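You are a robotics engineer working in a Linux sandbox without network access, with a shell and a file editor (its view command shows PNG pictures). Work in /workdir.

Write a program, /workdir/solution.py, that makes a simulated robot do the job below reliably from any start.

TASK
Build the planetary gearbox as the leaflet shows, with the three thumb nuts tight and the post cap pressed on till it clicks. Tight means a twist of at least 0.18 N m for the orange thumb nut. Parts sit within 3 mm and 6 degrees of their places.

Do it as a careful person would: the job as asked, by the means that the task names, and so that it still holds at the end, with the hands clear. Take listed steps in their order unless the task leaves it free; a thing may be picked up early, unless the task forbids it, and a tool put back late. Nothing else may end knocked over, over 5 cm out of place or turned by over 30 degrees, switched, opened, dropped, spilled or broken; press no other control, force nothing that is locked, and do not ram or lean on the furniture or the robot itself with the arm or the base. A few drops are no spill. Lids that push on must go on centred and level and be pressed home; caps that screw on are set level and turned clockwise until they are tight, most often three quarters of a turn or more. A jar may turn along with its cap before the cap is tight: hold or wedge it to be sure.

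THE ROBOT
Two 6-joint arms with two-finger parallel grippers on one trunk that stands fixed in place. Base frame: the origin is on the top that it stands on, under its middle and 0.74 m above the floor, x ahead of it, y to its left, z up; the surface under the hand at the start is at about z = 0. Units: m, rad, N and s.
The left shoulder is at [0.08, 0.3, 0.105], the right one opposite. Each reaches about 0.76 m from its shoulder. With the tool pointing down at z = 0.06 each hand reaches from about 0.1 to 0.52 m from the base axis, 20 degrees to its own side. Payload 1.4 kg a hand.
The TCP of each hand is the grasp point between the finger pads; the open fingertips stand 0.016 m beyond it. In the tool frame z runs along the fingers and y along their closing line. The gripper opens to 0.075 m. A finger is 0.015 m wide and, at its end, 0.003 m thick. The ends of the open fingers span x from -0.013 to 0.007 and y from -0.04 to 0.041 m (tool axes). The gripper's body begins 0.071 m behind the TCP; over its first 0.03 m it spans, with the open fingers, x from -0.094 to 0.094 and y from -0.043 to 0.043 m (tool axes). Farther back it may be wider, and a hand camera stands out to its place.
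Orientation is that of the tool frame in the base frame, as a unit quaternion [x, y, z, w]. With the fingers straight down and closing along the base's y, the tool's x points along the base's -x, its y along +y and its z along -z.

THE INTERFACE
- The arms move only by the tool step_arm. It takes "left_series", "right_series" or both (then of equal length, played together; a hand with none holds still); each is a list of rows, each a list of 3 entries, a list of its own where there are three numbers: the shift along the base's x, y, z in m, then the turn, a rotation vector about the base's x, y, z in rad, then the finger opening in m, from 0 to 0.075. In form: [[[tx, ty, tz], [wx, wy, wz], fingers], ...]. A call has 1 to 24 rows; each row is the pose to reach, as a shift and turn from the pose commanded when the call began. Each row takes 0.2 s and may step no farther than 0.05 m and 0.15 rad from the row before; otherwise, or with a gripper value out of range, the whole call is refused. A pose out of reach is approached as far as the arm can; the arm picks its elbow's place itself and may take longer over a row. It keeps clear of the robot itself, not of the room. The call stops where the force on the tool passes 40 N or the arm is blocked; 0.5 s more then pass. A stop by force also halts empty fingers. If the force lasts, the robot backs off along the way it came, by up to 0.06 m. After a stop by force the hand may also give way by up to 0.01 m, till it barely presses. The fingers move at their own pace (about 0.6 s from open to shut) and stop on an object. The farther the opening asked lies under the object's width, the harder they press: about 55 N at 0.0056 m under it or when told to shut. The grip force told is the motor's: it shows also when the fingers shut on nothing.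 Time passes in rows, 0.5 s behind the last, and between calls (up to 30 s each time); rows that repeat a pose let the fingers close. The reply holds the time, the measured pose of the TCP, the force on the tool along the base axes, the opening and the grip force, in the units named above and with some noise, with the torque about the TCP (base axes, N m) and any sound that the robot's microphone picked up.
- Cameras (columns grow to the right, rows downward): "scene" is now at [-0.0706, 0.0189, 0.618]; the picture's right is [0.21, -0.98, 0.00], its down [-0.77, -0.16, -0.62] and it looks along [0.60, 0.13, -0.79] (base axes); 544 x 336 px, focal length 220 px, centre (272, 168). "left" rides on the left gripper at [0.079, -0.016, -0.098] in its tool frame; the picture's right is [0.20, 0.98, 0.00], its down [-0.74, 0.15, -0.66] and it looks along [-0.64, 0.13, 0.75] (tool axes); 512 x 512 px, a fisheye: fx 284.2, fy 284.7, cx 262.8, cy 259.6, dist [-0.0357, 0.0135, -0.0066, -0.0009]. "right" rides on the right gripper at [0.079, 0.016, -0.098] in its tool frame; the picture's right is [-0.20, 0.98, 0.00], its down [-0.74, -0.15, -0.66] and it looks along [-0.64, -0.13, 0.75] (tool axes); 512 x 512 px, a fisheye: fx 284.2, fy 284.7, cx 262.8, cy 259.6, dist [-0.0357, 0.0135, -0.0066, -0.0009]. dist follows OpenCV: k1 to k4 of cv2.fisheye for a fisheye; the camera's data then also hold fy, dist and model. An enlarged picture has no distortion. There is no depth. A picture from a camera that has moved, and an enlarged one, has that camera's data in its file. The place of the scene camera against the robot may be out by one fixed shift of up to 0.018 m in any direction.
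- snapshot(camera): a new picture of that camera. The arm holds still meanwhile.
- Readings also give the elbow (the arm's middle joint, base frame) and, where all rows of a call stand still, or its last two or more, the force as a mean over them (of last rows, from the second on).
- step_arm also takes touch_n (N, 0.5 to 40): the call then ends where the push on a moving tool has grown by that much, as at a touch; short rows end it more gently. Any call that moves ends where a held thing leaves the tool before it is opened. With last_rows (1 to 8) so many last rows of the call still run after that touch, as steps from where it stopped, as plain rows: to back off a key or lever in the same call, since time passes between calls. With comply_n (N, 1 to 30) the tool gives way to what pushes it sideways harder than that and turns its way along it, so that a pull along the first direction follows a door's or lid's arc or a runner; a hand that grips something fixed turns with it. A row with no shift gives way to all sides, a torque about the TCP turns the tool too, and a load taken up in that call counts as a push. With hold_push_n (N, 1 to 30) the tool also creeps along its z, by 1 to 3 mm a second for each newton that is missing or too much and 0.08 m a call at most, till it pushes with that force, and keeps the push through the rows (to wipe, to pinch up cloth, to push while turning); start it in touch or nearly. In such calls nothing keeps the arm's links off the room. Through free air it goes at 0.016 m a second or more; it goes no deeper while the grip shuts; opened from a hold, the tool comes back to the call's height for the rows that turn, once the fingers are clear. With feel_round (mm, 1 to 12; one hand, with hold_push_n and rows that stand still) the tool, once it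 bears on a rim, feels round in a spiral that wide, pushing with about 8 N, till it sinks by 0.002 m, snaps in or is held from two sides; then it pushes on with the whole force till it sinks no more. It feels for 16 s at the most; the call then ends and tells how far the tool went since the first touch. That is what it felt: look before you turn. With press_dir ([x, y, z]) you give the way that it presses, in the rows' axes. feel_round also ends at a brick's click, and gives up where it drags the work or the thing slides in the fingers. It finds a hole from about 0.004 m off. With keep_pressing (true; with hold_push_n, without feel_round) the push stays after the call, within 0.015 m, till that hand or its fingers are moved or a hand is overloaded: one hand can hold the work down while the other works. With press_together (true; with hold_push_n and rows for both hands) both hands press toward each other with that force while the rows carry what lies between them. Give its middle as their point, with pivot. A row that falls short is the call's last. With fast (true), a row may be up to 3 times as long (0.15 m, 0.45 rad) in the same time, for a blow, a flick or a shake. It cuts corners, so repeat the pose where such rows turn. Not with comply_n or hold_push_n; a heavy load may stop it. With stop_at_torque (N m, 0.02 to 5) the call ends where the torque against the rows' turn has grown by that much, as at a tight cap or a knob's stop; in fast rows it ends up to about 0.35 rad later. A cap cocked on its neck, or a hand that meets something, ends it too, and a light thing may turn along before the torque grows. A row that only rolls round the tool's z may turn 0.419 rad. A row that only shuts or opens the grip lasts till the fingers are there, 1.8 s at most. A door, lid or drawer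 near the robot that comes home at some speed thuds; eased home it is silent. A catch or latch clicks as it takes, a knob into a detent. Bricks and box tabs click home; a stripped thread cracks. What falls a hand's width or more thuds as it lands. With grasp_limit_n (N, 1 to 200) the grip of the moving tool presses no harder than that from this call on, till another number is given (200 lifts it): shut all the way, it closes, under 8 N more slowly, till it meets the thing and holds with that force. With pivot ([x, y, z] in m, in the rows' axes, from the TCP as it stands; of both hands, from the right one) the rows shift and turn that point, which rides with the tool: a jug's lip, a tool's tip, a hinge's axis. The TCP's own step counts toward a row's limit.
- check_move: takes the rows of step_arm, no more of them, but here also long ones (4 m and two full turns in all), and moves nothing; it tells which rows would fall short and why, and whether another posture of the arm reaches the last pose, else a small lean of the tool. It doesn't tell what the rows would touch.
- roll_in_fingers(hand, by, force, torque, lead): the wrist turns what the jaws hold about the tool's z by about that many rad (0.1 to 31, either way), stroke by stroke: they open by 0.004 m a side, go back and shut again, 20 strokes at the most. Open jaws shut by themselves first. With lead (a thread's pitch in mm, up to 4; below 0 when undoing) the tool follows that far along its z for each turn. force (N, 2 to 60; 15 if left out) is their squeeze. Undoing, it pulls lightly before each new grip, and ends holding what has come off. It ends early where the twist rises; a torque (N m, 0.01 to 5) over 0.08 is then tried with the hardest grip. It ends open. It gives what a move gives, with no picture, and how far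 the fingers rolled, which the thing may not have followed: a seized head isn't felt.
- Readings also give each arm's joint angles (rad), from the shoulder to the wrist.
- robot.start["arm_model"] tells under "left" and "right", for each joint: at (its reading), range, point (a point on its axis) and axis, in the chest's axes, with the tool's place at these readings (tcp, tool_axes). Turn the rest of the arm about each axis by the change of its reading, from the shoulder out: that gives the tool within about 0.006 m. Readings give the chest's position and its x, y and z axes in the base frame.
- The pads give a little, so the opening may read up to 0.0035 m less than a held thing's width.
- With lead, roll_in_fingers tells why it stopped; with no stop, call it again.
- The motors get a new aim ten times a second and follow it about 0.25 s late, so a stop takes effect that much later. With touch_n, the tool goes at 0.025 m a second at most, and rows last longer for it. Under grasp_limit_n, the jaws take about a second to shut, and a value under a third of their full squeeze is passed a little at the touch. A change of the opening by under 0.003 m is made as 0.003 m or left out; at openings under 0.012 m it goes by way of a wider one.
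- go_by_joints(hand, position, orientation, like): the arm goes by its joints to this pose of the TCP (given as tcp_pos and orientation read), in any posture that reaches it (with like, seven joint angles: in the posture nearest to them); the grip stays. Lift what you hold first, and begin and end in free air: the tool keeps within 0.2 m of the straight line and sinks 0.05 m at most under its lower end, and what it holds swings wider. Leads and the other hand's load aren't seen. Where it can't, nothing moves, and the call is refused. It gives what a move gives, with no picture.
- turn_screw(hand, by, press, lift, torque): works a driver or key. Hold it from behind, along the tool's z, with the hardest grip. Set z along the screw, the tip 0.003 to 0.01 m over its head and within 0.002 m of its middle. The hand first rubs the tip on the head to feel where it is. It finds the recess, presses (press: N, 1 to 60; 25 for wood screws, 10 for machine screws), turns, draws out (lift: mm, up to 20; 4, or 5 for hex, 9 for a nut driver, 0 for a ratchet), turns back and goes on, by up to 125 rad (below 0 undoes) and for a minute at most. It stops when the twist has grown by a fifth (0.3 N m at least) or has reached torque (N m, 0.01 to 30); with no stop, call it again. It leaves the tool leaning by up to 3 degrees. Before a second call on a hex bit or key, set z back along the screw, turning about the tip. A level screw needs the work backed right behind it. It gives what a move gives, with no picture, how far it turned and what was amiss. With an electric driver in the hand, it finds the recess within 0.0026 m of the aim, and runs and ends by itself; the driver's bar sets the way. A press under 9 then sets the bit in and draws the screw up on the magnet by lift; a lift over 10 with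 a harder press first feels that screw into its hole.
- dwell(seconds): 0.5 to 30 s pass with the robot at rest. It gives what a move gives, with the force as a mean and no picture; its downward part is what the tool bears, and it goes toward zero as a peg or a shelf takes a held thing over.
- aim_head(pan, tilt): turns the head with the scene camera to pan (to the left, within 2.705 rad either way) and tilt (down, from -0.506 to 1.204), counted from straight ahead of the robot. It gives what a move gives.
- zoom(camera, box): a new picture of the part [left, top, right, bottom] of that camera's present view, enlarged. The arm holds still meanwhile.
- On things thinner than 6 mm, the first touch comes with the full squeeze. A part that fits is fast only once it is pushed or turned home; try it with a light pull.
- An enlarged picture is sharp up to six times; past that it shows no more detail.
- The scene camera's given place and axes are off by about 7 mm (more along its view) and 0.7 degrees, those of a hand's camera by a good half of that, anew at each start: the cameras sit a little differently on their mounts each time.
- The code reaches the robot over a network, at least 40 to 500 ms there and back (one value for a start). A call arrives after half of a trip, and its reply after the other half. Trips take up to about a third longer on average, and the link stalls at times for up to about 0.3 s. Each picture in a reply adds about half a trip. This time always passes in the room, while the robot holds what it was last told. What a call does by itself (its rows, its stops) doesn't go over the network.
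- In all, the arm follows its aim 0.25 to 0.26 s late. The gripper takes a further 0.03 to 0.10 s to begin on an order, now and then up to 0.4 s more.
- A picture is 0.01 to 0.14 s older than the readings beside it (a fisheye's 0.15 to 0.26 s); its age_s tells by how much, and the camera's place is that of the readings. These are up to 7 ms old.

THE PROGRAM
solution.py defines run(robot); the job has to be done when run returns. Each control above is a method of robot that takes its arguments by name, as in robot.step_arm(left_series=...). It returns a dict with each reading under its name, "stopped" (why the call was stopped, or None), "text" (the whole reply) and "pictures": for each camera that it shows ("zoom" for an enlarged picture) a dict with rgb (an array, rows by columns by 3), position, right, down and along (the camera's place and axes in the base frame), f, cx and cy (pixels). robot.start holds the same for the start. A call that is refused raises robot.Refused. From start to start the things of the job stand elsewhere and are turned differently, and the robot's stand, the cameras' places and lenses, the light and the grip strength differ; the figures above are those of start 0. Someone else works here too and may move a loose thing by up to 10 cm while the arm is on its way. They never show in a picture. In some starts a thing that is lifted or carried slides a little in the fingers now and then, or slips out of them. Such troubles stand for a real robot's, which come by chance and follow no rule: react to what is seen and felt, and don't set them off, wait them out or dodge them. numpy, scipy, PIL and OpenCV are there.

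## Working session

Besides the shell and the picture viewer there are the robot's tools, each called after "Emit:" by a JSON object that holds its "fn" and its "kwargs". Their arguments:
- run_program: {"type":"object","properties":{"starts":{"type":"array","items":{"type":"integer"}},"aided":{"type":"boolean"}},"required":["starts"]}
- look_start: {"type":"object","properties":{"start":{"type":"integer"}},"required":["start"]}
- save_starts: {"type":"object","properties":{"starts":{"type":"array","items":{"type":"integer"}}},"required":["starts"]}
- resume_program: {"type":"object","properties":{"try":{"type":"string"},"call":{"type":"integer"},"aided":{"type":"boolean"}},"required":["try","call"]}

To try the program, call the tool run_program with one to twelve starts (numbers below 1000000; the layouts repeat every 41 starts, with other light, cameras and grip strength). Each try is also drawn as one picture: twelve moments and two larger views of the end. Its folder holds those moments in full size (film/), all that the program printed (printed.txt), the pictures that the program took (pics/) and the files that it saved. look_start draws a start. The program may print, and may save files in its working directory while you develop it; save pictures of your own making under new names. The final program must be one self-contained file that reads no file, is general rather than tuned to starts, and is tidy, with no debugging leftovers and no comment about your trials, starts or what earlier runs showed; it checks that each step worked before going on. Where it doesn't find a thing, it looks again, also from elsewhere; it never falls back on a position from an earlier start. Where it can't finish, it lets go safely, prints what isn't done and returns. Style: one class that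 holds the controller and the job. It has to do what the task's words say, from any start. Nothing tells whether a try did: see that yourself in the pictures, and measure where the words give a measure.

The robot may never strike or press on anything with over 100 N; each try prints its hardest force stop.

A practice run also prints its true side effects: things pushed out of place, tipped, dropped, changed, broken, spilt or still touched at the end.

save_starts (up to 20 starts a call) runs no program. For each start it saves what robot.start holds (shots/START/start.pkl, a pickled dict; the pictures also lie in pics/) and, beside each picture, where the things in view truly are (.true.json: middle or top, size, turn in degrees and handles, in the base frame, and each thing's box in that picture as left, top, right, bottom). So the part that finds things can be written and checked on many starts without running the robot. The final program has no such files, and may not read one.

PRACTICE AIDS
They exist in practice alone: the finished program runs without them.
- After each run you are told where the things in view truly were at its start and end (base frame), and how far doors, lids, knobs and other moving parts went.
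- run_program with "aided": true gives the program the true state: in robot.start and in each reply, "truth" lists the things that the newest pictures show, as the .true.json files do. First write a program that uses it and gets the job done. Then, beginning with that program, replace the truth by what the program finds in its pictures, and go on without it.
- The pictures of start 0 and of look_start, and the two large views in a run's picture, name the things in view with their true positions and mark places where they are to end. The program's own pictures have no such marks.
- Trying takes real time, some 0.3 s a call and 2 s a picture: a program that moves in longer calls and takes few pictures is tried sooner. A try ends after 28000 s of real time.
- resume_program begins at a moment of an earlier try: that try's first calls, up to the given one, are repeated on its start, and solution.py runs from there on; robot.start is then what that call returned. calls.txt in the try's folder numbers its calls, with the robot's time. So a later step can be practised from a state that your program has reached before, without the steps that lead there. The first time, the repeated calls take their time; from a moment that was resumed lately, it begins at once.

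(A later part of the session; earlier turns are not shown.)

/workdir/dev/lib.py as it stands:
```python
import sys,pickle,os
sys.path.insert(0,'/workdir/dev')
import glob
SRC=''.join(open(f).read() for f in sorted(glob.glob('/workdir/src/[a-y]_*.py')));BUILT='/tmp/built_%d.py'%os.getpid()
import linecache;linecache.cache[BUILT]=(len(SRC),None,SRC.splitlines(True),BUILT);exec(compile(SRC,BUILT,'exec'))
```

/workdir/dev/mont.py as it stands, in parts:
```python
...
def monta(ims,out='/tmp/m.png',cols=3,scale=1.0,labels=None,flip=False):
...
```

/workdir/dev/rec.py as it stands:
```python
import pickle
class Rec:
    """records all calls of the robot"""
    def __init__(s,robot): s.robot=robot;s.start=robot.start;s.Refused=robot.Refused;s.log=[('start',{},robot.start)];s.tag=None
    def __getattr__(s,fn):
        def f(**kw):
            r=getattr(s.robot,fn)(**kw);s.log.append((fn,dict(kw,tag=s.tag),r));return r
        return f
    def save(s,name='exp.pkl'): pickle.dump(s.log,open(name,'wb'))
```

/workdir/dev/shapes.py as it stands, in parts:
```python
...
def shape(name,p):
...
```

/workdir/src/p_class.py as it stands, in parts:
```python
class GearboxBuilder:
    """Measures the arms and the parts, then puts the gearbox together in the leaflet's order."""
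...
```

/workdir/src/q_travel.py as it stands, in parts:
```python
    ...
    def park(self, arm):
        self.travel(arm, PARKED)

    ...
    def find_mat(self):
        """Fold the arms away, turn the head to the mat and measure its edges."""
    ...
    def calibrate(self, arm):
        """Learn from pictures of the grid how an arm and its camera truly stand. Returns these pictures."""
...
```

```bash
cd /workdir; cat src/p_class.py src/q_travel.py
```

```text
class GearboxBuilder:
    """Measures the arms and the parts, then puts the gearbox together in the leaflet's order."""

    def __init__(self, robot):
        self.robot = robot
        self.arms = {}
        for side in ('left', 'right'):
            nominal = arm_geometry(robot.start, side)
            angles = backward(nominal, read_pose(robot.start, side))
            self.arms[side] = SimpleNamespace(
                side=side, nominal=nominal, shape=corrected(nominal, np.zeros(len(ERROR_DOUBT))), sightings=[],
                angles=angles, aim=angles.copy(), opening=OPEN, width=OPEN,
                held=None, tint=None, balls=None, blank=robot.start['pictures'][side])
        self.gripper = make_gripper()
        self.plate = make_model([prism(boxed(-45, 45, -108, 108), 0, 12)], cell=2.0, spacing=5)
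        self.flange = make_model([rod(62, 0, 30)], cell=2.0, spacing=5)
        self.other_kit = make_model([prism(boxed(-340, 0, -220, -95), 0, 32), prism(boxed(-340, 0, -400, -220), 0, 100)],
                                    cell=2.0, spacing=20)
        self.scene = self.mat = self.grid_shift = None
        self.parts = []

    # ------------------------------------------------------------ talking to the robot

    def ask(self, name, **arguments):
        reply = getattr(self.robot, name)(**arguments)
        for side, arm in self.arms.items():
            if side + '_tcp_pos' in reply:
                angles = backward(arm.nominal, read_pose(reply, side))
                arm.angles = arm.angles if angles is None else angles
                arm.width = reply[side + '_width']
        return reply

    def tool(self, arm):
        return true_tool(arm.shape, arm.angles)

    def command(self, arm, aims, **options):
        """Play a series of commanded joint angles. Returns the last reply."""
        for first in range(0, len(aims), 24):
            begin = forward(arm.nominal, arm.aim)
            steps = [difference(forward(arm.nominal, aim), begin).tolist() for aim in aims[first:first + 24]]
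            rows = [[step[:3], step[3:], float(arm.opening)] for step in steps]
            reply = self.ask('step_arm', **{arm.side + '_series': rows}, **options)
            arm.aim = aims[first:first + 24][-1]
            if reply['stopped'] or 'as far as the arm can' in reply['text']:
                arm.aim = arm.angles.copy()
                break
        return reply

    def follow(self, arm, path, **options):
        """Run the joints through a series of readings, leading each by its friction."""
        lead, anchor, aims = arm.aim - arm.angles, arm.angles, []
        for angles, onward in zip(path, [*path[1:], path[-1]]):
            way = np.sign(onward - anchor) * (np.abs(onward - anchor) > 0.0004)
            lead = np.where(way == 0, lead, way * np.clip(way * lead, JOINT_PLAY, 1.5 * JOINT_PLAY))
            anchor = np.where(way == 0, anchor, onward)
            aims.append(angles + lead)
        return self.command(arm, aims, **options)

    def paced(self, arm, posture_at, pace=1.0):
        """Readings along a path, a function of 0 to 1, spaced as rows that start and end gently."""
        shares = np.linspace(0, 1, 41)
        tools = [forward(arm.nominal, posture_at(share)) for share in shares]
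        steps = np.array([difference(*pair) for pair in zip(tools[1:], tools)])
        lengths = np.maximum(np.linalg.norm(steps[:, :3], axis=1) / 0.04, np.linalg.norm(steps[:, 3:], axis=1) / 0.115)
        covered = np.r_[0, np.cumsum(lengths / pace + 1e-6)]
        count = int(np.ceil(covered[-1])) + 2
        speeds = np.minimum(np.minimum(np.arange(count) + 1, count - np.arange(count)), 3.0)
        marks = np.r_[0, np.cumsum(speeds)] / speeds.sum() * covered[-1]
        return [posture_at(share) for share in np.interp(marks, covered, shares)]

    def swing(self, arm, *corners):
        """Move the joints evenly from posture to posture."""
        return self.follow(arm, self.paced(arm, along_path([arm.angles, *corners])))

    def glide(self, arm, goal, pace=1.0, begin=None, **options):
        """Move the tool along a straight line."""
        begin = self.tool(arm) if begin is None else begin
        step = difference(goal, begin)

        def posture_at(share):
            angles = angles_for(arm.shape, nudged(begin, share * step), 0.0)
            if angles is None:
                raise RuntimeError('a straight move is out of reach')
            return angles
        return self.follow(arm, self.paced(arm, posture_at, pace), **options)

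    def settle(self, arm, goal, tolerance=0.3 * MM, tries=6):
        """Correct the rest that friction leaves. Returns the miss, with turns counted 50 mm out."""
        for attempt in range(tries + 1):
            step = difference(goal, self.tool(arm))
            miss = np.linalg.norm(step * [1, 1, 0.5, 0.05, 0.05, 0.05])
            if miss < tolerance or attempt == tries:
                return miss
            self.follow(arm, [angles_for(arm.shape, goal, -1.0)] * 2)

    def set_fingers(self, arm, opening):
        arm.opening = opening
        return self.command(arm, [arm.aim])

    def view(self, arm, points=None, least=0.12):
        """A picture of a hand's camera, enlarged round some points if they are given."""
        if points is None:
            picture = self.ask('snapshot', camera=arm.side)['pictures'][arm.side]
        else:
            local = apply(inverse(self.tool(arm) @ arm.shape.camera), points)
            picture = self.ask('zoom', camera=arm.side, box=zoom_box(arm.blank, local, least))['pictures']['zoom']
        arm.angles = backward(arm.nominal, camera_pose(picture) @ inverse(arm.nominal.camera))
        return make_view(picture, self.tool(arm) @ arm.shape.camera)

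    # ------------------------------------------------------------ keeping clear

    def other_arm(self, arm):
        return self.arms['left' if arm.side == 'right' else 'right']

    def bodies(self, without=()):
        """Models and poses of the things on the table."""
        held = [arm.held for arm in self.arms.values()]
        return [(part.kind.model, part.pose) for part in self.parts
                if part.pose is not None and not any(part is other for other in [*held, *without])]

    def room_gap(self, arm, angles, load=None, beyond=(0, 0)):
        """How far an arm in a posture is from the leaflet, the wall, the head's pole, the other arm and itself.

        The leaflet and the wall are taken to stand at the mat's edges, or at beyond if that is farther out."""
        upper, fore, hand = arm_balls(arm.shape, angles)
        if load is not None:
            hand = np.r_[hand, load]
        moving = np.r_[fore, hand]
        x, y, z, radius = moving.T
        leaflet = (max(self.mat.far, beyond[0]) - x) * 0.94 + z * 0.34 - 0.7 * radius
        wall = max(self.mat.left + 0.12, beyond[1]) + 0.05 * (z > 0.2) - y - radius
        pole = np.hypot(x, y) - radius - 0.025
        gaps = [leaflet.min(), wall.min(), pole.min(), ball_gap(hand, upper)]
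        other = self.other_arm(arm)
        if other.balls is None or np.any(other.balls[0] != other.angles):
            other.balls = other.angles, np.concatenate(arm_balls(other.shape, other.angles))
        return min(*gaps, ball_gap(moving, other.balls[1]))

    def travel(self, arm, goal):
        """Go to a posture by a way that keeps clear of everything."""
        points, load = hand_points(self.gripper, arm.width)[::3], None
        if arm.held is not None:
            load = thinned(apply(arm.held.in_hand, arm.held.kind.model.skin), 6 * MM)
            points, load = np.r_[points, load], thinned(load, 25 * MM)
        land = relief(self.bodies() + self.fixtures(), (0.25, 0.15), 0.7, 4 * MM)

        def gap(angles):
            tool = true_tool(arm.shape, angles)
            lowered = apply(tool, points) - 0.012 * UP
            balls = None if load is None else np.c_[apply(tool, load), np.full(len(load), 0.01)]
            return min(room_in(land, lowered), lowered[:, 2].min() + 0.01, self.room_gap(arm, angles, balls))

        needed = min(0.02, gap(arm.angles) - 0.002, gap(goal) - 0.002)
        best = (-np.inf, [])
        for way in self.ways(arm, goal):
            posture_at = along_path([arm.angles, *way, goal])
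            least = min(gap(posture_at(share)) for share in np.linspace(0.02, 0.98, 40))
            best = max(best, (least, way), key=lambda option: option[0])
            if least >= needed:
                break
        if best[0] < needed - 0.02:
            raise RuntimeError('there is no free way for the %s arm' % arm.side)
        reply = self.swing(arm, *best[1], goal)
        if reply['stopped']:
            raise RuntimeError('the %s arm was stopped on its way' % arm.side)

    def ways(self, arm, goal):
        """Lists of postures to go through, the shorter detours first."""
        yield []
        ends = [arm.angles, goal]
        wrists = [link_frames(arm.shape, angles)[3][:3, 3] - np.r_[arm.shape.foot[:2], 0] for angles in ends]
        for height, nearest, farthest in ((0.3, 0, 1), (0.33, 0.2, 0.33), (0.38, 0.2, 0.26), (0.42, 0.12, 0.16)):
            raised = [with_wrist_at(arm.shape, angles, np.clip(np.hypot(*wrist[:2]), nearest, farthest), max(wrist[2], height))
                      for angles, wrist in zip(ends, wrists)]
            if all(angles is not None for angles in raised):
                yield from (raised[:1], raised[1:], [(raised[0] + raised[1]) / 2], raised)

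    def fixtures(self):
        """The plates under the arms and the pole, and the room that the other kit takes, as bodies."""
        plates = [(self.plate, upright(*arm.shape.foot[:2])) for arm in self.arms.values()]
        return plates + [(self.flange, np.eye(4)), (self.other_kit, upright(self.mat.far, self.mat.right))]

    def park(self, arm):
        self.travel(arm, PARKED)

    # ------------------------------------------------------------ measuring the mat and the arms

    def find_mat(self):
        """Fold the arms away, turn the head to the mat and measure its edges."""
        for arm in self.arms.values():
            wrist = link_frames(arm.shape, arm.angles)[3][:3, 3]
            raised = with_wrist_at(arm.shape, arm.angles, np.hypot(*(wrist - arm.shape.foot)[:2]) - 0.08, wrist[2] + 0.04)
            self.swing(arm, *([] if raised is None else [raised]), np.r_[arm.angles[0], PARKED[1:]], PARKED)
        for pan, tilt in ((0.4, 1.05), (0.1, 0.95), (0.7, 1.0)):
            self.ask('aim_head', pan=pan, tilt=tilt)
            picture = self.ask('snapshot', camera='scene')['pictures']['scene']
            self.scene = SimpleNamespace(blank=picture, frame=camera_pose(picture), tint=mat_tint(picture, camera_pose(picture)))
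            if self.scene.tint is not None and self.measure_mat():
                return
        raise RuntimeError('the cutting mat is not to be seen')

    def measure_mat(self):
        xs, ys = np.arange(0.0, 0.7, 0.004), np.arange(-0.4, 0.9, 0.004)
        ground = np.stack(np.broadcast_arrays(xs[:, None], ys, 0.0), -1)
        picture = self.scene.blank
        on_mat = sample(mat_pixels(picture, self.scene.tint).astype(np.float32),
                        project(picture, apply(inverse(self.scene.frame), ground)))
        rows = on_mat[:, np.abs(ys) < 0.35].mean(1) > 0.3
        if rows.sum() < 40:
            return False
        columns = on_mat[rows].mean(0) > 0.3
        self.mat = SimpleNamespace(near=xs[rows].min(), far=xs[rows].max(), left=ys[columns].max())
        self.mat.right = self.mat.left - MAT_LENGTH
        return True

    def measuring_postures(self, arm, count):
        """Unlike postures, high over the table, from which the hand's camera sees the mat well."""
        mat, random, options = self.mat, np.random.default_rng(len(arm.sightings)), []
        spots = np.stack(np.meshgrid(np.linspace(mat.near + 0.03, mat.far - 0.03, 8),
                                     np.linspace(mat.right + 0.03, mat.left - 0.03, 15), 0), -1).reshape(-1, 3)
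        for _ in range(1500):
            heading, out = random.uniform(-1.4, 1.4), random.uniform(0.19, 0.45)
            position = np.r_[arm.shape.foot[:2] + polar(out, heading), random.uniform(0.155, 0.2)]
            tool = hand_pose(position, heading + random.uniform(-1.7, 1.7), random.uniform(-0.1, 0.5))
            tool = nudged(tool, np.r_[0, 0, 0, random.normal(0, 0.1, 3)])
            angles = angles_for(arm.shape, tool, 0.08)
            if angles is None or not mat.right < position[1] < mat.left:
                continue
            local = apply(inverse(tool @ arm.shape.camera), spots)
            seen = (unit(local)[:, 2] > 0.72) & (local[:, 1] < 0.1 * local[:, 2]) & (np.linalg.norm(local, axis=1) < 0.4)
            if seen.sum() >= 16 and self.room_gap(arm, angles) > 0.04:
                options.append(angles)
        options, chosen = np.array(options), [USUAL_ANGLES]
        for _ in range(min(count, len(options))):
            apart = np.linalg.norm((options[:, None] - chosen) * (1.5, 1, 1, 1, 1.5, 0.6), axis=2).min(1)
            chosen.append(options[np.argmax(apart)])
        tour, chosen = [arm.angles], chosen[1:]
        while chosen:
            tour.append(chosen.pop(np.argmin(np.linalg.norm((np.array(chosen) - tour[-1]) * JOINT_WEIGHT, axis=1))))
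        return tour[1:]

    def calibrate(self, arm):
        """Learn from pictures of the grid how an arm and its camera truly stand. Returns these pictures."""
        span, errors, taken = (self.mat.right + 0.03, self.mat.left + 0.05), np.zeros(len(ERROR_DOUBT)), []
        for _ in range(3):
            for angles in self.measuring_postures(arm, 12):
                self.travel(arm, angles)
                self.ask('dwell', seconds=0.5)
                picture = self.view(arm).picture
                taken.append(SimpleNamespace(angles=arm.angles, picture=picture, seen=None))
            for askew in (True, False):
                for shot in taken:
                    if shot.seen is None:
                        shape = corrected(arm.nominal, errors)
                        shot.seen = camera_by_grid(shot.picture, true_tool(shape, shot.angles) @ shape.camera, span, askew)
                arm.sightings = [(shot.angles, shot.seen) for shot in taken if shot.seen is not None]
                if arm.sightings:
                    errors, miss = fit_errors(arm.nominal, arm.sightings, errors)
            if len(arm.sightings) >= 9 and miss < 1.2:
                break
        else:
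            raise RuntimeError('the %s arm could not be measured against the mat' % arm.side)
        if self.grid_shift is None:
            self.grid_shift = errors[12:14].copy()
        errors[12:14] = wrapped(errors[12:14] - self.grid_shift, GRID_PITCH * GRID_BOLD)
        arm.shape, arm.miss = corrected(arm.nominal, errors), miss
        views = [make_view(shot.picture, true_tool(arm.shape, shot.angles) @ arm.shape.camera) for shot in taken]
        arm.tint = np.median([tint for tint in (mat_tint(view.picture, view.frame) for view in views) if tint is not None], 0)
        return views

    def scene_views(self):
        """Enlarged pictures of the head's camera that together cover the table."""
        mat, pictures = self.mat, []
        xs, ys = np.linspace(-0.04, mat.far + 0.05, 3), np.linspace(mat.right - 0.1, mat.left + 0.06, 4)
        for row in range(2):
            for column in range(3):
                corners = [(x, y, 0) for x in xs[row:row + 2] + (-0.02, 0.02) for y in ys[column:column + 2] + (-0.02, 0.02)]
                box = zoom_box(self.scene.blank, apply(inverse(self.scene.frame), corners))
                pictures.append(self.ask('zoom', camera='scene', box=box)['pictures']['zoom'])
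        return pictures
```

Emit:
{"fn": "run_program", "kwargs": {"starts": [1,2,3,10], "aided": true}}

```text
start 1: the program ran to its end; ended at 138 s after 84 calls; force stops 0; side effects: none; picture: runs/011_start1/film.png
truly, at the start (base frame, m): gearbox base middle [0.266, 0.024, 0.045], turned 168.0 degrees; sealed bearing middle [0.208, 0.347, 0.005], turned -136.0 degrees; planet carrier middle [0.201, 0.201, 0.016], turned 66.0 degrees; ring gear middle [0.354, 0.207, 0.024], turned 3.0 degrees; planet gear middle [0.097, 0.098, 0.014], turned 11.0 degrees; planet gear middle [0.125, -0.096, 0.014], turned 31.0 degrees; planet gear middle [0.399, 0.08, 0.014], turned -149.0 degrees; sun gear middle [0.11, 0.193, 0.025], turned -157.0 degrees; three-armed cover middle [0.382, -0.223, 0.004], turned -167.0 degrees; hand crank middle [0.236, -0.144, 0.018], turned 48.0 degrees; orange thumb nut middle [0.388, -0.066, 0.008], turned 102.0 degrees; orange thumb nut middle [0.113, -0.025, 0.008], turned 80.0 degrees; orange thumb nut middle [0.135, -0.232, 0.008], turned 38.0 degrees; post cap middle [0.274, 0.356, 0.008], turned -174.0 degrees; driver module middle [0.395, -0.383, 0.019], turned -90.0 degrees; driver module middle [0.345, -0.383, 0.019], turned -90.0 degrees
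truly, at the end (base frame, m): gearbox base middle [0.266, 0.024, 0.045], turned 168.0 degrees; sealed bearing middle [0.208, 0.347, 0.005], turned -136.0 degrees; planet carrier middle [0.201, 0.201, 0.016], turned 66.0 degrees; ring gear middle [0.354, 0.207, 0.024], turned 3.0 degrees; planet gear middle [0.097, 0.098, 0.014], turned 11.0 degrees; planet gear middle [0.125, -0.096, 0.014], turned 31.0 degrees; planet gear middle [0.399, 0.08, 0.014], turned -149.0 degrees; sun gear middle [0.11, 0.193, 0.025], turned -157.0 degrees; three-armed cover middle [0.382, -0.223, 0.004], turned -167.0 degrees; hand crank middle [0.236, -0.144, 0.018], turned 48.0 degrees; orange thumb nut middle [0.388, -0.066, 0.008], turned 102.0 degrees; orange thumb nut middle [0.113, -0.025, 0.008], turned 80.0 degrees; orange thumb nut middle [0.135, -0.232, 0.008], turned 38.0 degrees; post cap middle [0.274, 0.356, 0.008], turned -174.0 degrees; driver module middle [0.295, -0.383, 0.019], turned -90.0 degrees; driver module middle [0.245, -0.383, 0.019], turned -90.0 degrees
left 12 12 0.68 [  0.    0.   -2.5  -3.  -17.8]
right 12 12 1.01 [  6.1   1.   -4.7  -0.9 -13. ]

start 2: the program ran to its end; ended at 142 s after 86 calls; force stops 0; side effects: none; picture: runs/011_start2/film.png
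truly, at the start (base frame, m): gearbox base middle [0.229, 0.104, 0.045], turned -87.0 degrees; sealed bearing middle [0.356, -0.032, 0.005], turned 60.0 degrees; ring gear middle [0.346, 0.319, 0.024], turned -9.0 degrees; planet gear middle [0.396, 0.053, 0.014], turned -134.0 degrees; planet gear middle [0.175, 0.254, 0.014], turned -164.0 degrees; planet gear middle [0.087, 0.175, 0.014], turned -148.0 degrees; sun gear middle [0.258, -0.26, 0.025], turned 169.0 degrees; three-armed cover middle [0.353, -0.136, 0.004], turned -85.0 degrees; hand crank middle [0.109, -0.02, 0.018], turned 92.0 degrees; orange thumb nut middle [0.41, -0.002, 0.008], turned -12.0 degrees; orange thumb nut middle [0.063, -0.104, 0.008], turned 129.0 degrees; orange thumb nut middle [0.195, -0.093, 0.008], turned 54.0 degrees; post cap middle [0.292, -0.033, 0.008], turned -87.0 degrees; driver module middle [0.345, -0.333, 0.019], turned -90.0 degrees; radio module middle [0.395, -0.398, 0.024], turned -90.0 degrees; driver module middle [0.295, -0.333, 0.019], turned -90.0 degrees
truly, at the end (base frame, m): gearbox base middle [0.229, 0.104, 0.045], turned -87.0 degrees; sealed bearing middle [0.356, -0.032, 0.005], turned 60.0 degrees; planet carrier middle [0.169, 0.414, 0.016], turned 159.0 degrees; ring gear middle [0.346, 0.319, 0.024], turned -9.0 degrees; planet gear middle [0.396, 0.053, 0.014], turned -134.0 degrees; planet gear middle [0.175, 0.254, 0.014], turned -164.0 degrees; planet gear middle [0.087, 0.175, 0.014], turned -148.0 degrees; sun gear middle [0.258, -0.26, 0.025], turned 169.0 degrees; three-armed cover middle [0.353, -0.136, 0.004], turned -85.0 degrees; hand crank middle [0.109, -0.02, 0.018], turned 92.0 degrees; orange thumb nut middle [0.41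, -0.002, 0.008], turned -12.0 degrees; orange thumb nut middle [0.063, -0.104, 0.008], turned 129.0 degrees; orange thumb nut middle [0.195, -0.093, 0.008], turned 54.0 degrees; post cap middle [0.292, -0.033, 0.008], turned -87.0 degrees; driver module middle [0.295, -0.333, 0.019], turned -90.0 degrees; driver module middle [0.245, -0.333, 0.019], turned -90.0 degrees
left 12 12 0.71 [  0.    0.   -3.    0.2 -25.7]
right 12 12 0.8 [ 15.2   4.4  -5.4  -2.2 -10.3]

start 3: the program ran to its end; ended at 79 s after 50 calls; force stops 0; side effects: none; picture: runs/011_start3/film.png
truly, at the start (base frame, m): gearbox base middle [0.304, 0.328, 0.045], turned -89.0 degrees; sealed bearing middle [0.388, 0.489, 0.005], turned -154.0 degrees; planet carrier middle [0.277, 0.483, 0.016], turned 105.0 degrees; ring gear middle [0.411, 0.602, 0.024], turned -76.0 degrees; planet gear middle [0.152, 0.345, 0.014], turned -170.0 degrees; planet gear middle [0.161, 0.473, 0.014], turned 142.0 degrees; planet gear middle [0.089, 0.583, 0.014], turned 54.0 degrees; sun gear middle [0.248, 0.178, 0.025], turned 180.0 degrees; three-armed cover middle [0.375, 0.083, 0.004], turned -11.0 degrees; hand crank middle [0.422, 0.2, 0.018], turned -30.0 degrees; orange thumb nut middle [0.194, 0.031, 0.008], turned 143.0 degrees; orange thumb nut middle [0.214, 0.101, 0.008], turned 160.0 degrees; orange thumb nut middle [0.44, 0.272, 0.008], turned -133.0 degrees; post cap middle [-0.004, 0.421, 0.008], turned -171.0 degrees; fan cover middle [0.41, -0.318, 0.034], turned -90.0 degrees; controller base middle [0.26, -0.318, 0.025], turned -90.0 degrees
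truly, at the end (base frame, m): gearbox base middle [0.304, 0.328, 0.045], turned -89.0 degrees; sealed bearing middle [0.388, 0.489, 0.005], turned -154.0 degrees; planet carrier middle [0.277, 0.483, 0.016], turned 105.0 degrees; ring gear middle [0.411, 0.602, 0.024], turned -76.0 degrees; planet gear middle [0.152, 0.345, 0.014], turned -170.0 degrees; planet gear middle [0.161, 0.473, 0.014], turned 142.0 degrees; planet gear middle [0.089, 0.583, 0.014], turned 54.0 degrees; sun gear middle [0.248, 0.178, 0.025], turned 180.0 degrees; three-armed cover middle [0.375, 0.083, 0.004], turned -11.0 degrees; hand crank middle [0.422, 0.2, 0.018], turned -30.0 degrees; orange thumb nut middle [0.194, 0.031, 0.008], turned 143.0 degrees; orange thumb nut middle [0.214, 0.101, 0.008], turned 160.0 degrees; orange thumb nut middle [0.44, 0.272, 0.008], turned -133.0 degrees; controller base middle [0.26, -0.318, 0.025], turned -90.0 degrees; fan cover middle [0.41, -0.318, 0.034], turned -90.0 degrees; cross screwdriver middle [0.304, -0.533, 0.101], turned 0.0 degrees
left 10 12 0.57 [  0.    0.    0.7   1.7 -12.4]

start 10: the program ran to its end; ended at 90 s after 47 calls; force stops 0; side effects: none; picture: runs/011_start10/film.png
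truly, at the start (base frame, m): gearbox base middle [0.369, 0.276, 0.045], turned -84.0 degrees; planet carrier middle [0.228, 0.309, 0.016], turned 37.0 degrees; ring gear middle [0.433, 0.524, 0.024], turned -119.0 degrees; planet gear middle [0.496, 0.326, 0.014], turned -53.0 degrees; planet gear middle [0.303, 0.585, 0.014], turned 159.0 degrees; planet gear middle [0.119, 0.481, 0.014], turned 97.0 degrees; sun gear middle [0.321, -0.004, 0.025], turned 41.0 degrees; three-armed cover middle [0.454, 0.107, 0.004], turned 17.0 degrees; hand crank middle [0.285, 0.081, 0.018], turned 119.0 degrees; orange thumb nut middle [0.508, 0.264, 0.008], turned 25.0 degrees; orange thumb nut middle [0.468, 0.001, 0.008], turned 15.0 degrees; orange thumb nut middle [0.209, 0.222, 0.008], turned -147.0 degrees; post cap middle [0.301, 0.406, 0.008], turned 49.0 degrees; fan cover middle [0.46, -0.368, 0.034], turned -90.0 degrees; terminal plug middle [0.395, -0.198, 0.019], turned -90.0 degrees; yellow fuse middle [0.445, -0.198, 0.017], turned -90.0 degrees
truly, at the end (base frame, m): gearbox base middle [0.369, 0.276, 0.045], turned -84.0 degrees; planet carrier middle [0.228, 0.309, 0.016], turned 37.0 degrees; ring gear middle [0.433, 0.524, 0.024], turned -119.0 degrees; planet gear middle [0.496, 0.326, 0.014], turned -53.0 degrees; planet gear middle [0.303, 0.585, 0.014], turned 159.0 degrees; planet gear middle [0.119, 0.481, 0.014], turned 97.0 degrees; sun gear middle [0.321, -0.004, 0.025], turned 41.0 degrees; three-armed cover middle [0.454, 0.107, 0.004], turned 17.0 degrees; hand crank middle [0.285, 0.081, 0.018], turned 119.0 degrees; orange thumb nut middle [0.508, 0.264, 0.008], turned 25.0 degrees; orange thumb nut middle [0.468, 0.001, 0.008],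 turned 15.0 degrees; orange thumb nut middle [0.209, 0.222, 0.008], turned -147.0 degrees; post cap middle [0.301, 0.406, 0.008], turned 49.0 degrees; controller base middle [0.31, -0.368, 0.025], turned -90.0 degrees; terminal plug middle [0.245, -0.198, 0.019], turned -90.0 degrees; red fuse middle [0.295, -0.198, 0.017], turned -90.0 degrees
left 10 12 0.64 [  0.    0.   -4.5  -3.1 -16.7]
```

```bash
cd /workdir; cat > /tmp/v.py <<'E'
exec(open('/workdir/dev/lib.py').read())
from mont import monta
d=pickle.load(open('runs/011_start3/survey.pkl','rb'))
print(d.keys(),d['mat'],[t['rgb'].shape for t in d['tiles']],[t['f'] for t in d['tiles']])
monta([t['rgb'] for t in d['tiles']][::-1],cols=3)
E
python /tmp/v.py; ls -la runs/011_start3 | head -20
```

```text
dict_keys(['mat', 'scene', 'tiles', 'truth', 'left', 'leftarm', 'grid_shift']) namespace(near=np.float64(0.148), far=np.float64(0.492), left=np.float64(0.6400000000000009), right=np.float64(8.881784197001252e-16)) [(336, 544, 3), (336, 544, 3), (336, 544, 3), (336, 544, 3), (336, 544, 3), (336, 544, 3)] [478.2, 564.5, 658.5, 714.5, 819.0, 930.6]
total 15492
drwxr-xr-x  4 agent agent     4096 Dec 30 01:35 .
drwxr-xr-x 17 agent agent     4096 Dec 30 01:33 ..
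-rw-r--r--  1 agent agent      878 Jan  1  1970 calls.txt
drwxr-xr-x  2 agent agent     4096 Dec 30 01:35 film
-rw-r--r--  1 agent agent  1752728 Jan  1  1970 film.png
drwxr-xr-x  2 agent agent     4096 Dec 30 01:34 pics
-rw-r--r--  1 agent agent       48 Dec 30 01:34 printed.txt
-rw-r--r--  1 agent agent      718 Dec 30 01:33 solution.py
-rw-r--r--  1 agent agent 14079739 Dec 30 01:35 survey.pkl
```

View /tmp/m.png

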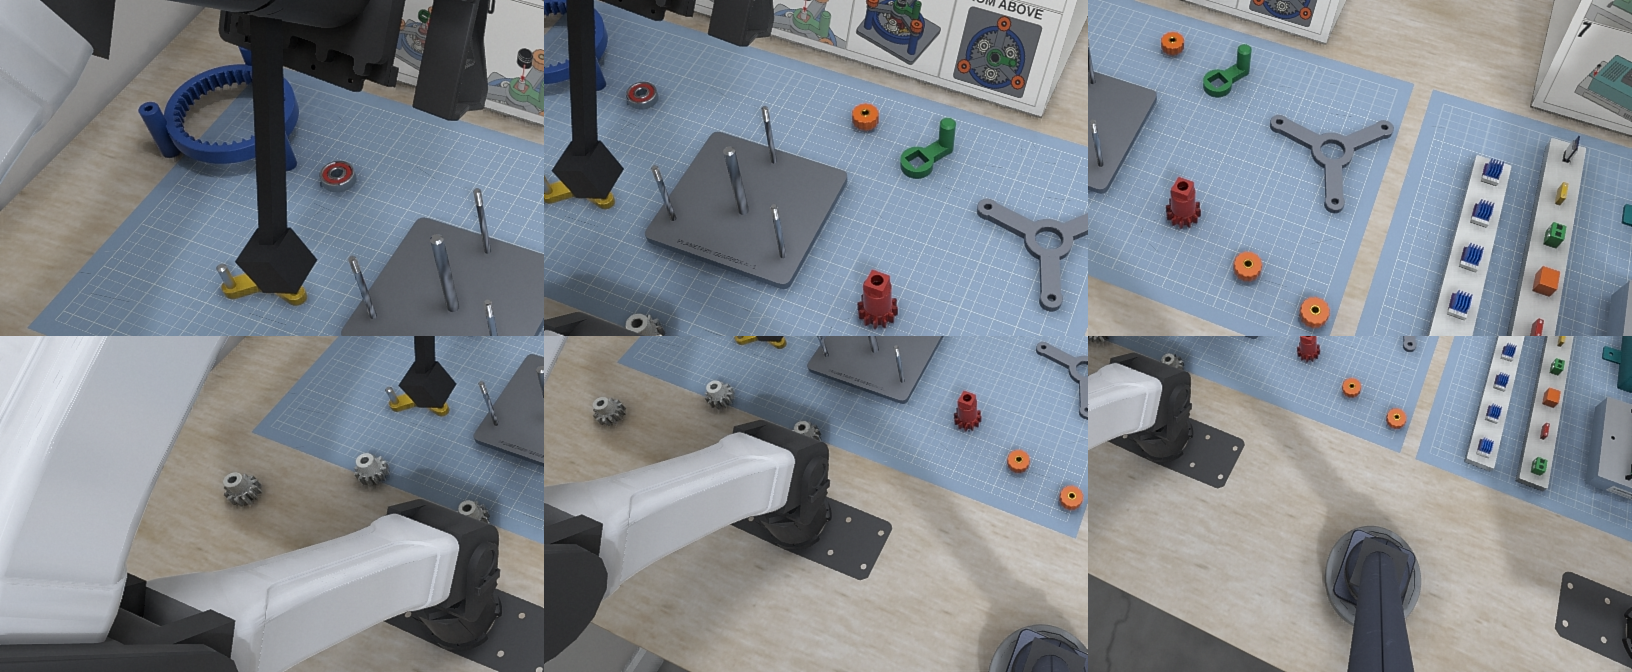

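```bash
cd /workdir; cat > solution.py <<'E'
exec(open('/workdir/dev/lib.py').read())
from rec import Rec
np.set_printoptions(precision=1,suppress=True,linewidth=200)
def run(robot):
    R=Rec(robot);g=GearboxBuilder(R);out={}
    try:
        g.find_mat();out['mat']=g.mat;out['scene']=g.scene
        for side in ('left','right'):
            a=g.arms[side]
            if side=='right' and g.mat.right>-0.15: break
            vs=g.calibrate(a);out[side]=[(v.picture,v.frame) for v in vs];out[side+'arm']=a;out['grid_shift']=g.grid_shift
            print(side,len(a.sightings),len(vs),round(a.miss,2),a.shape.errors[12:17]*1e3);g.park(a)
    finally:
        out['truths']=[r.get('truth') for _,_,r in R.log if r.get('truth')]
        pickle.dump(out,open('survey.pkl','wb'))
E
python - <<'E'
import pickle
import sys;sys.path.insert(0,'/workdir/dev')
d=pickle.load(open('/workdir/runs/011_start3/survey.pkl','rb'))
print(d['truth'][:2] if isinstance(d['truth'],list) else d['truth'])
E
```

```text
[{'name': 'gearbox base', 'centre': [0.304, 0.328, 0.045], 'size': [0.14, 0.134, 0.089], 'yaw': -89.0, 'tilt': 0, 'foot_top_z': [0.0, 0.089]}, {'name': 'sealed bearing', 'centre': [0.388, 0.489, 0.005], 'size': [0.03, 0.03, 0.009], 'yaw': -154.0, 'tilt': 0, 'foot_top_z': [0.0, 0.009]}]
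```

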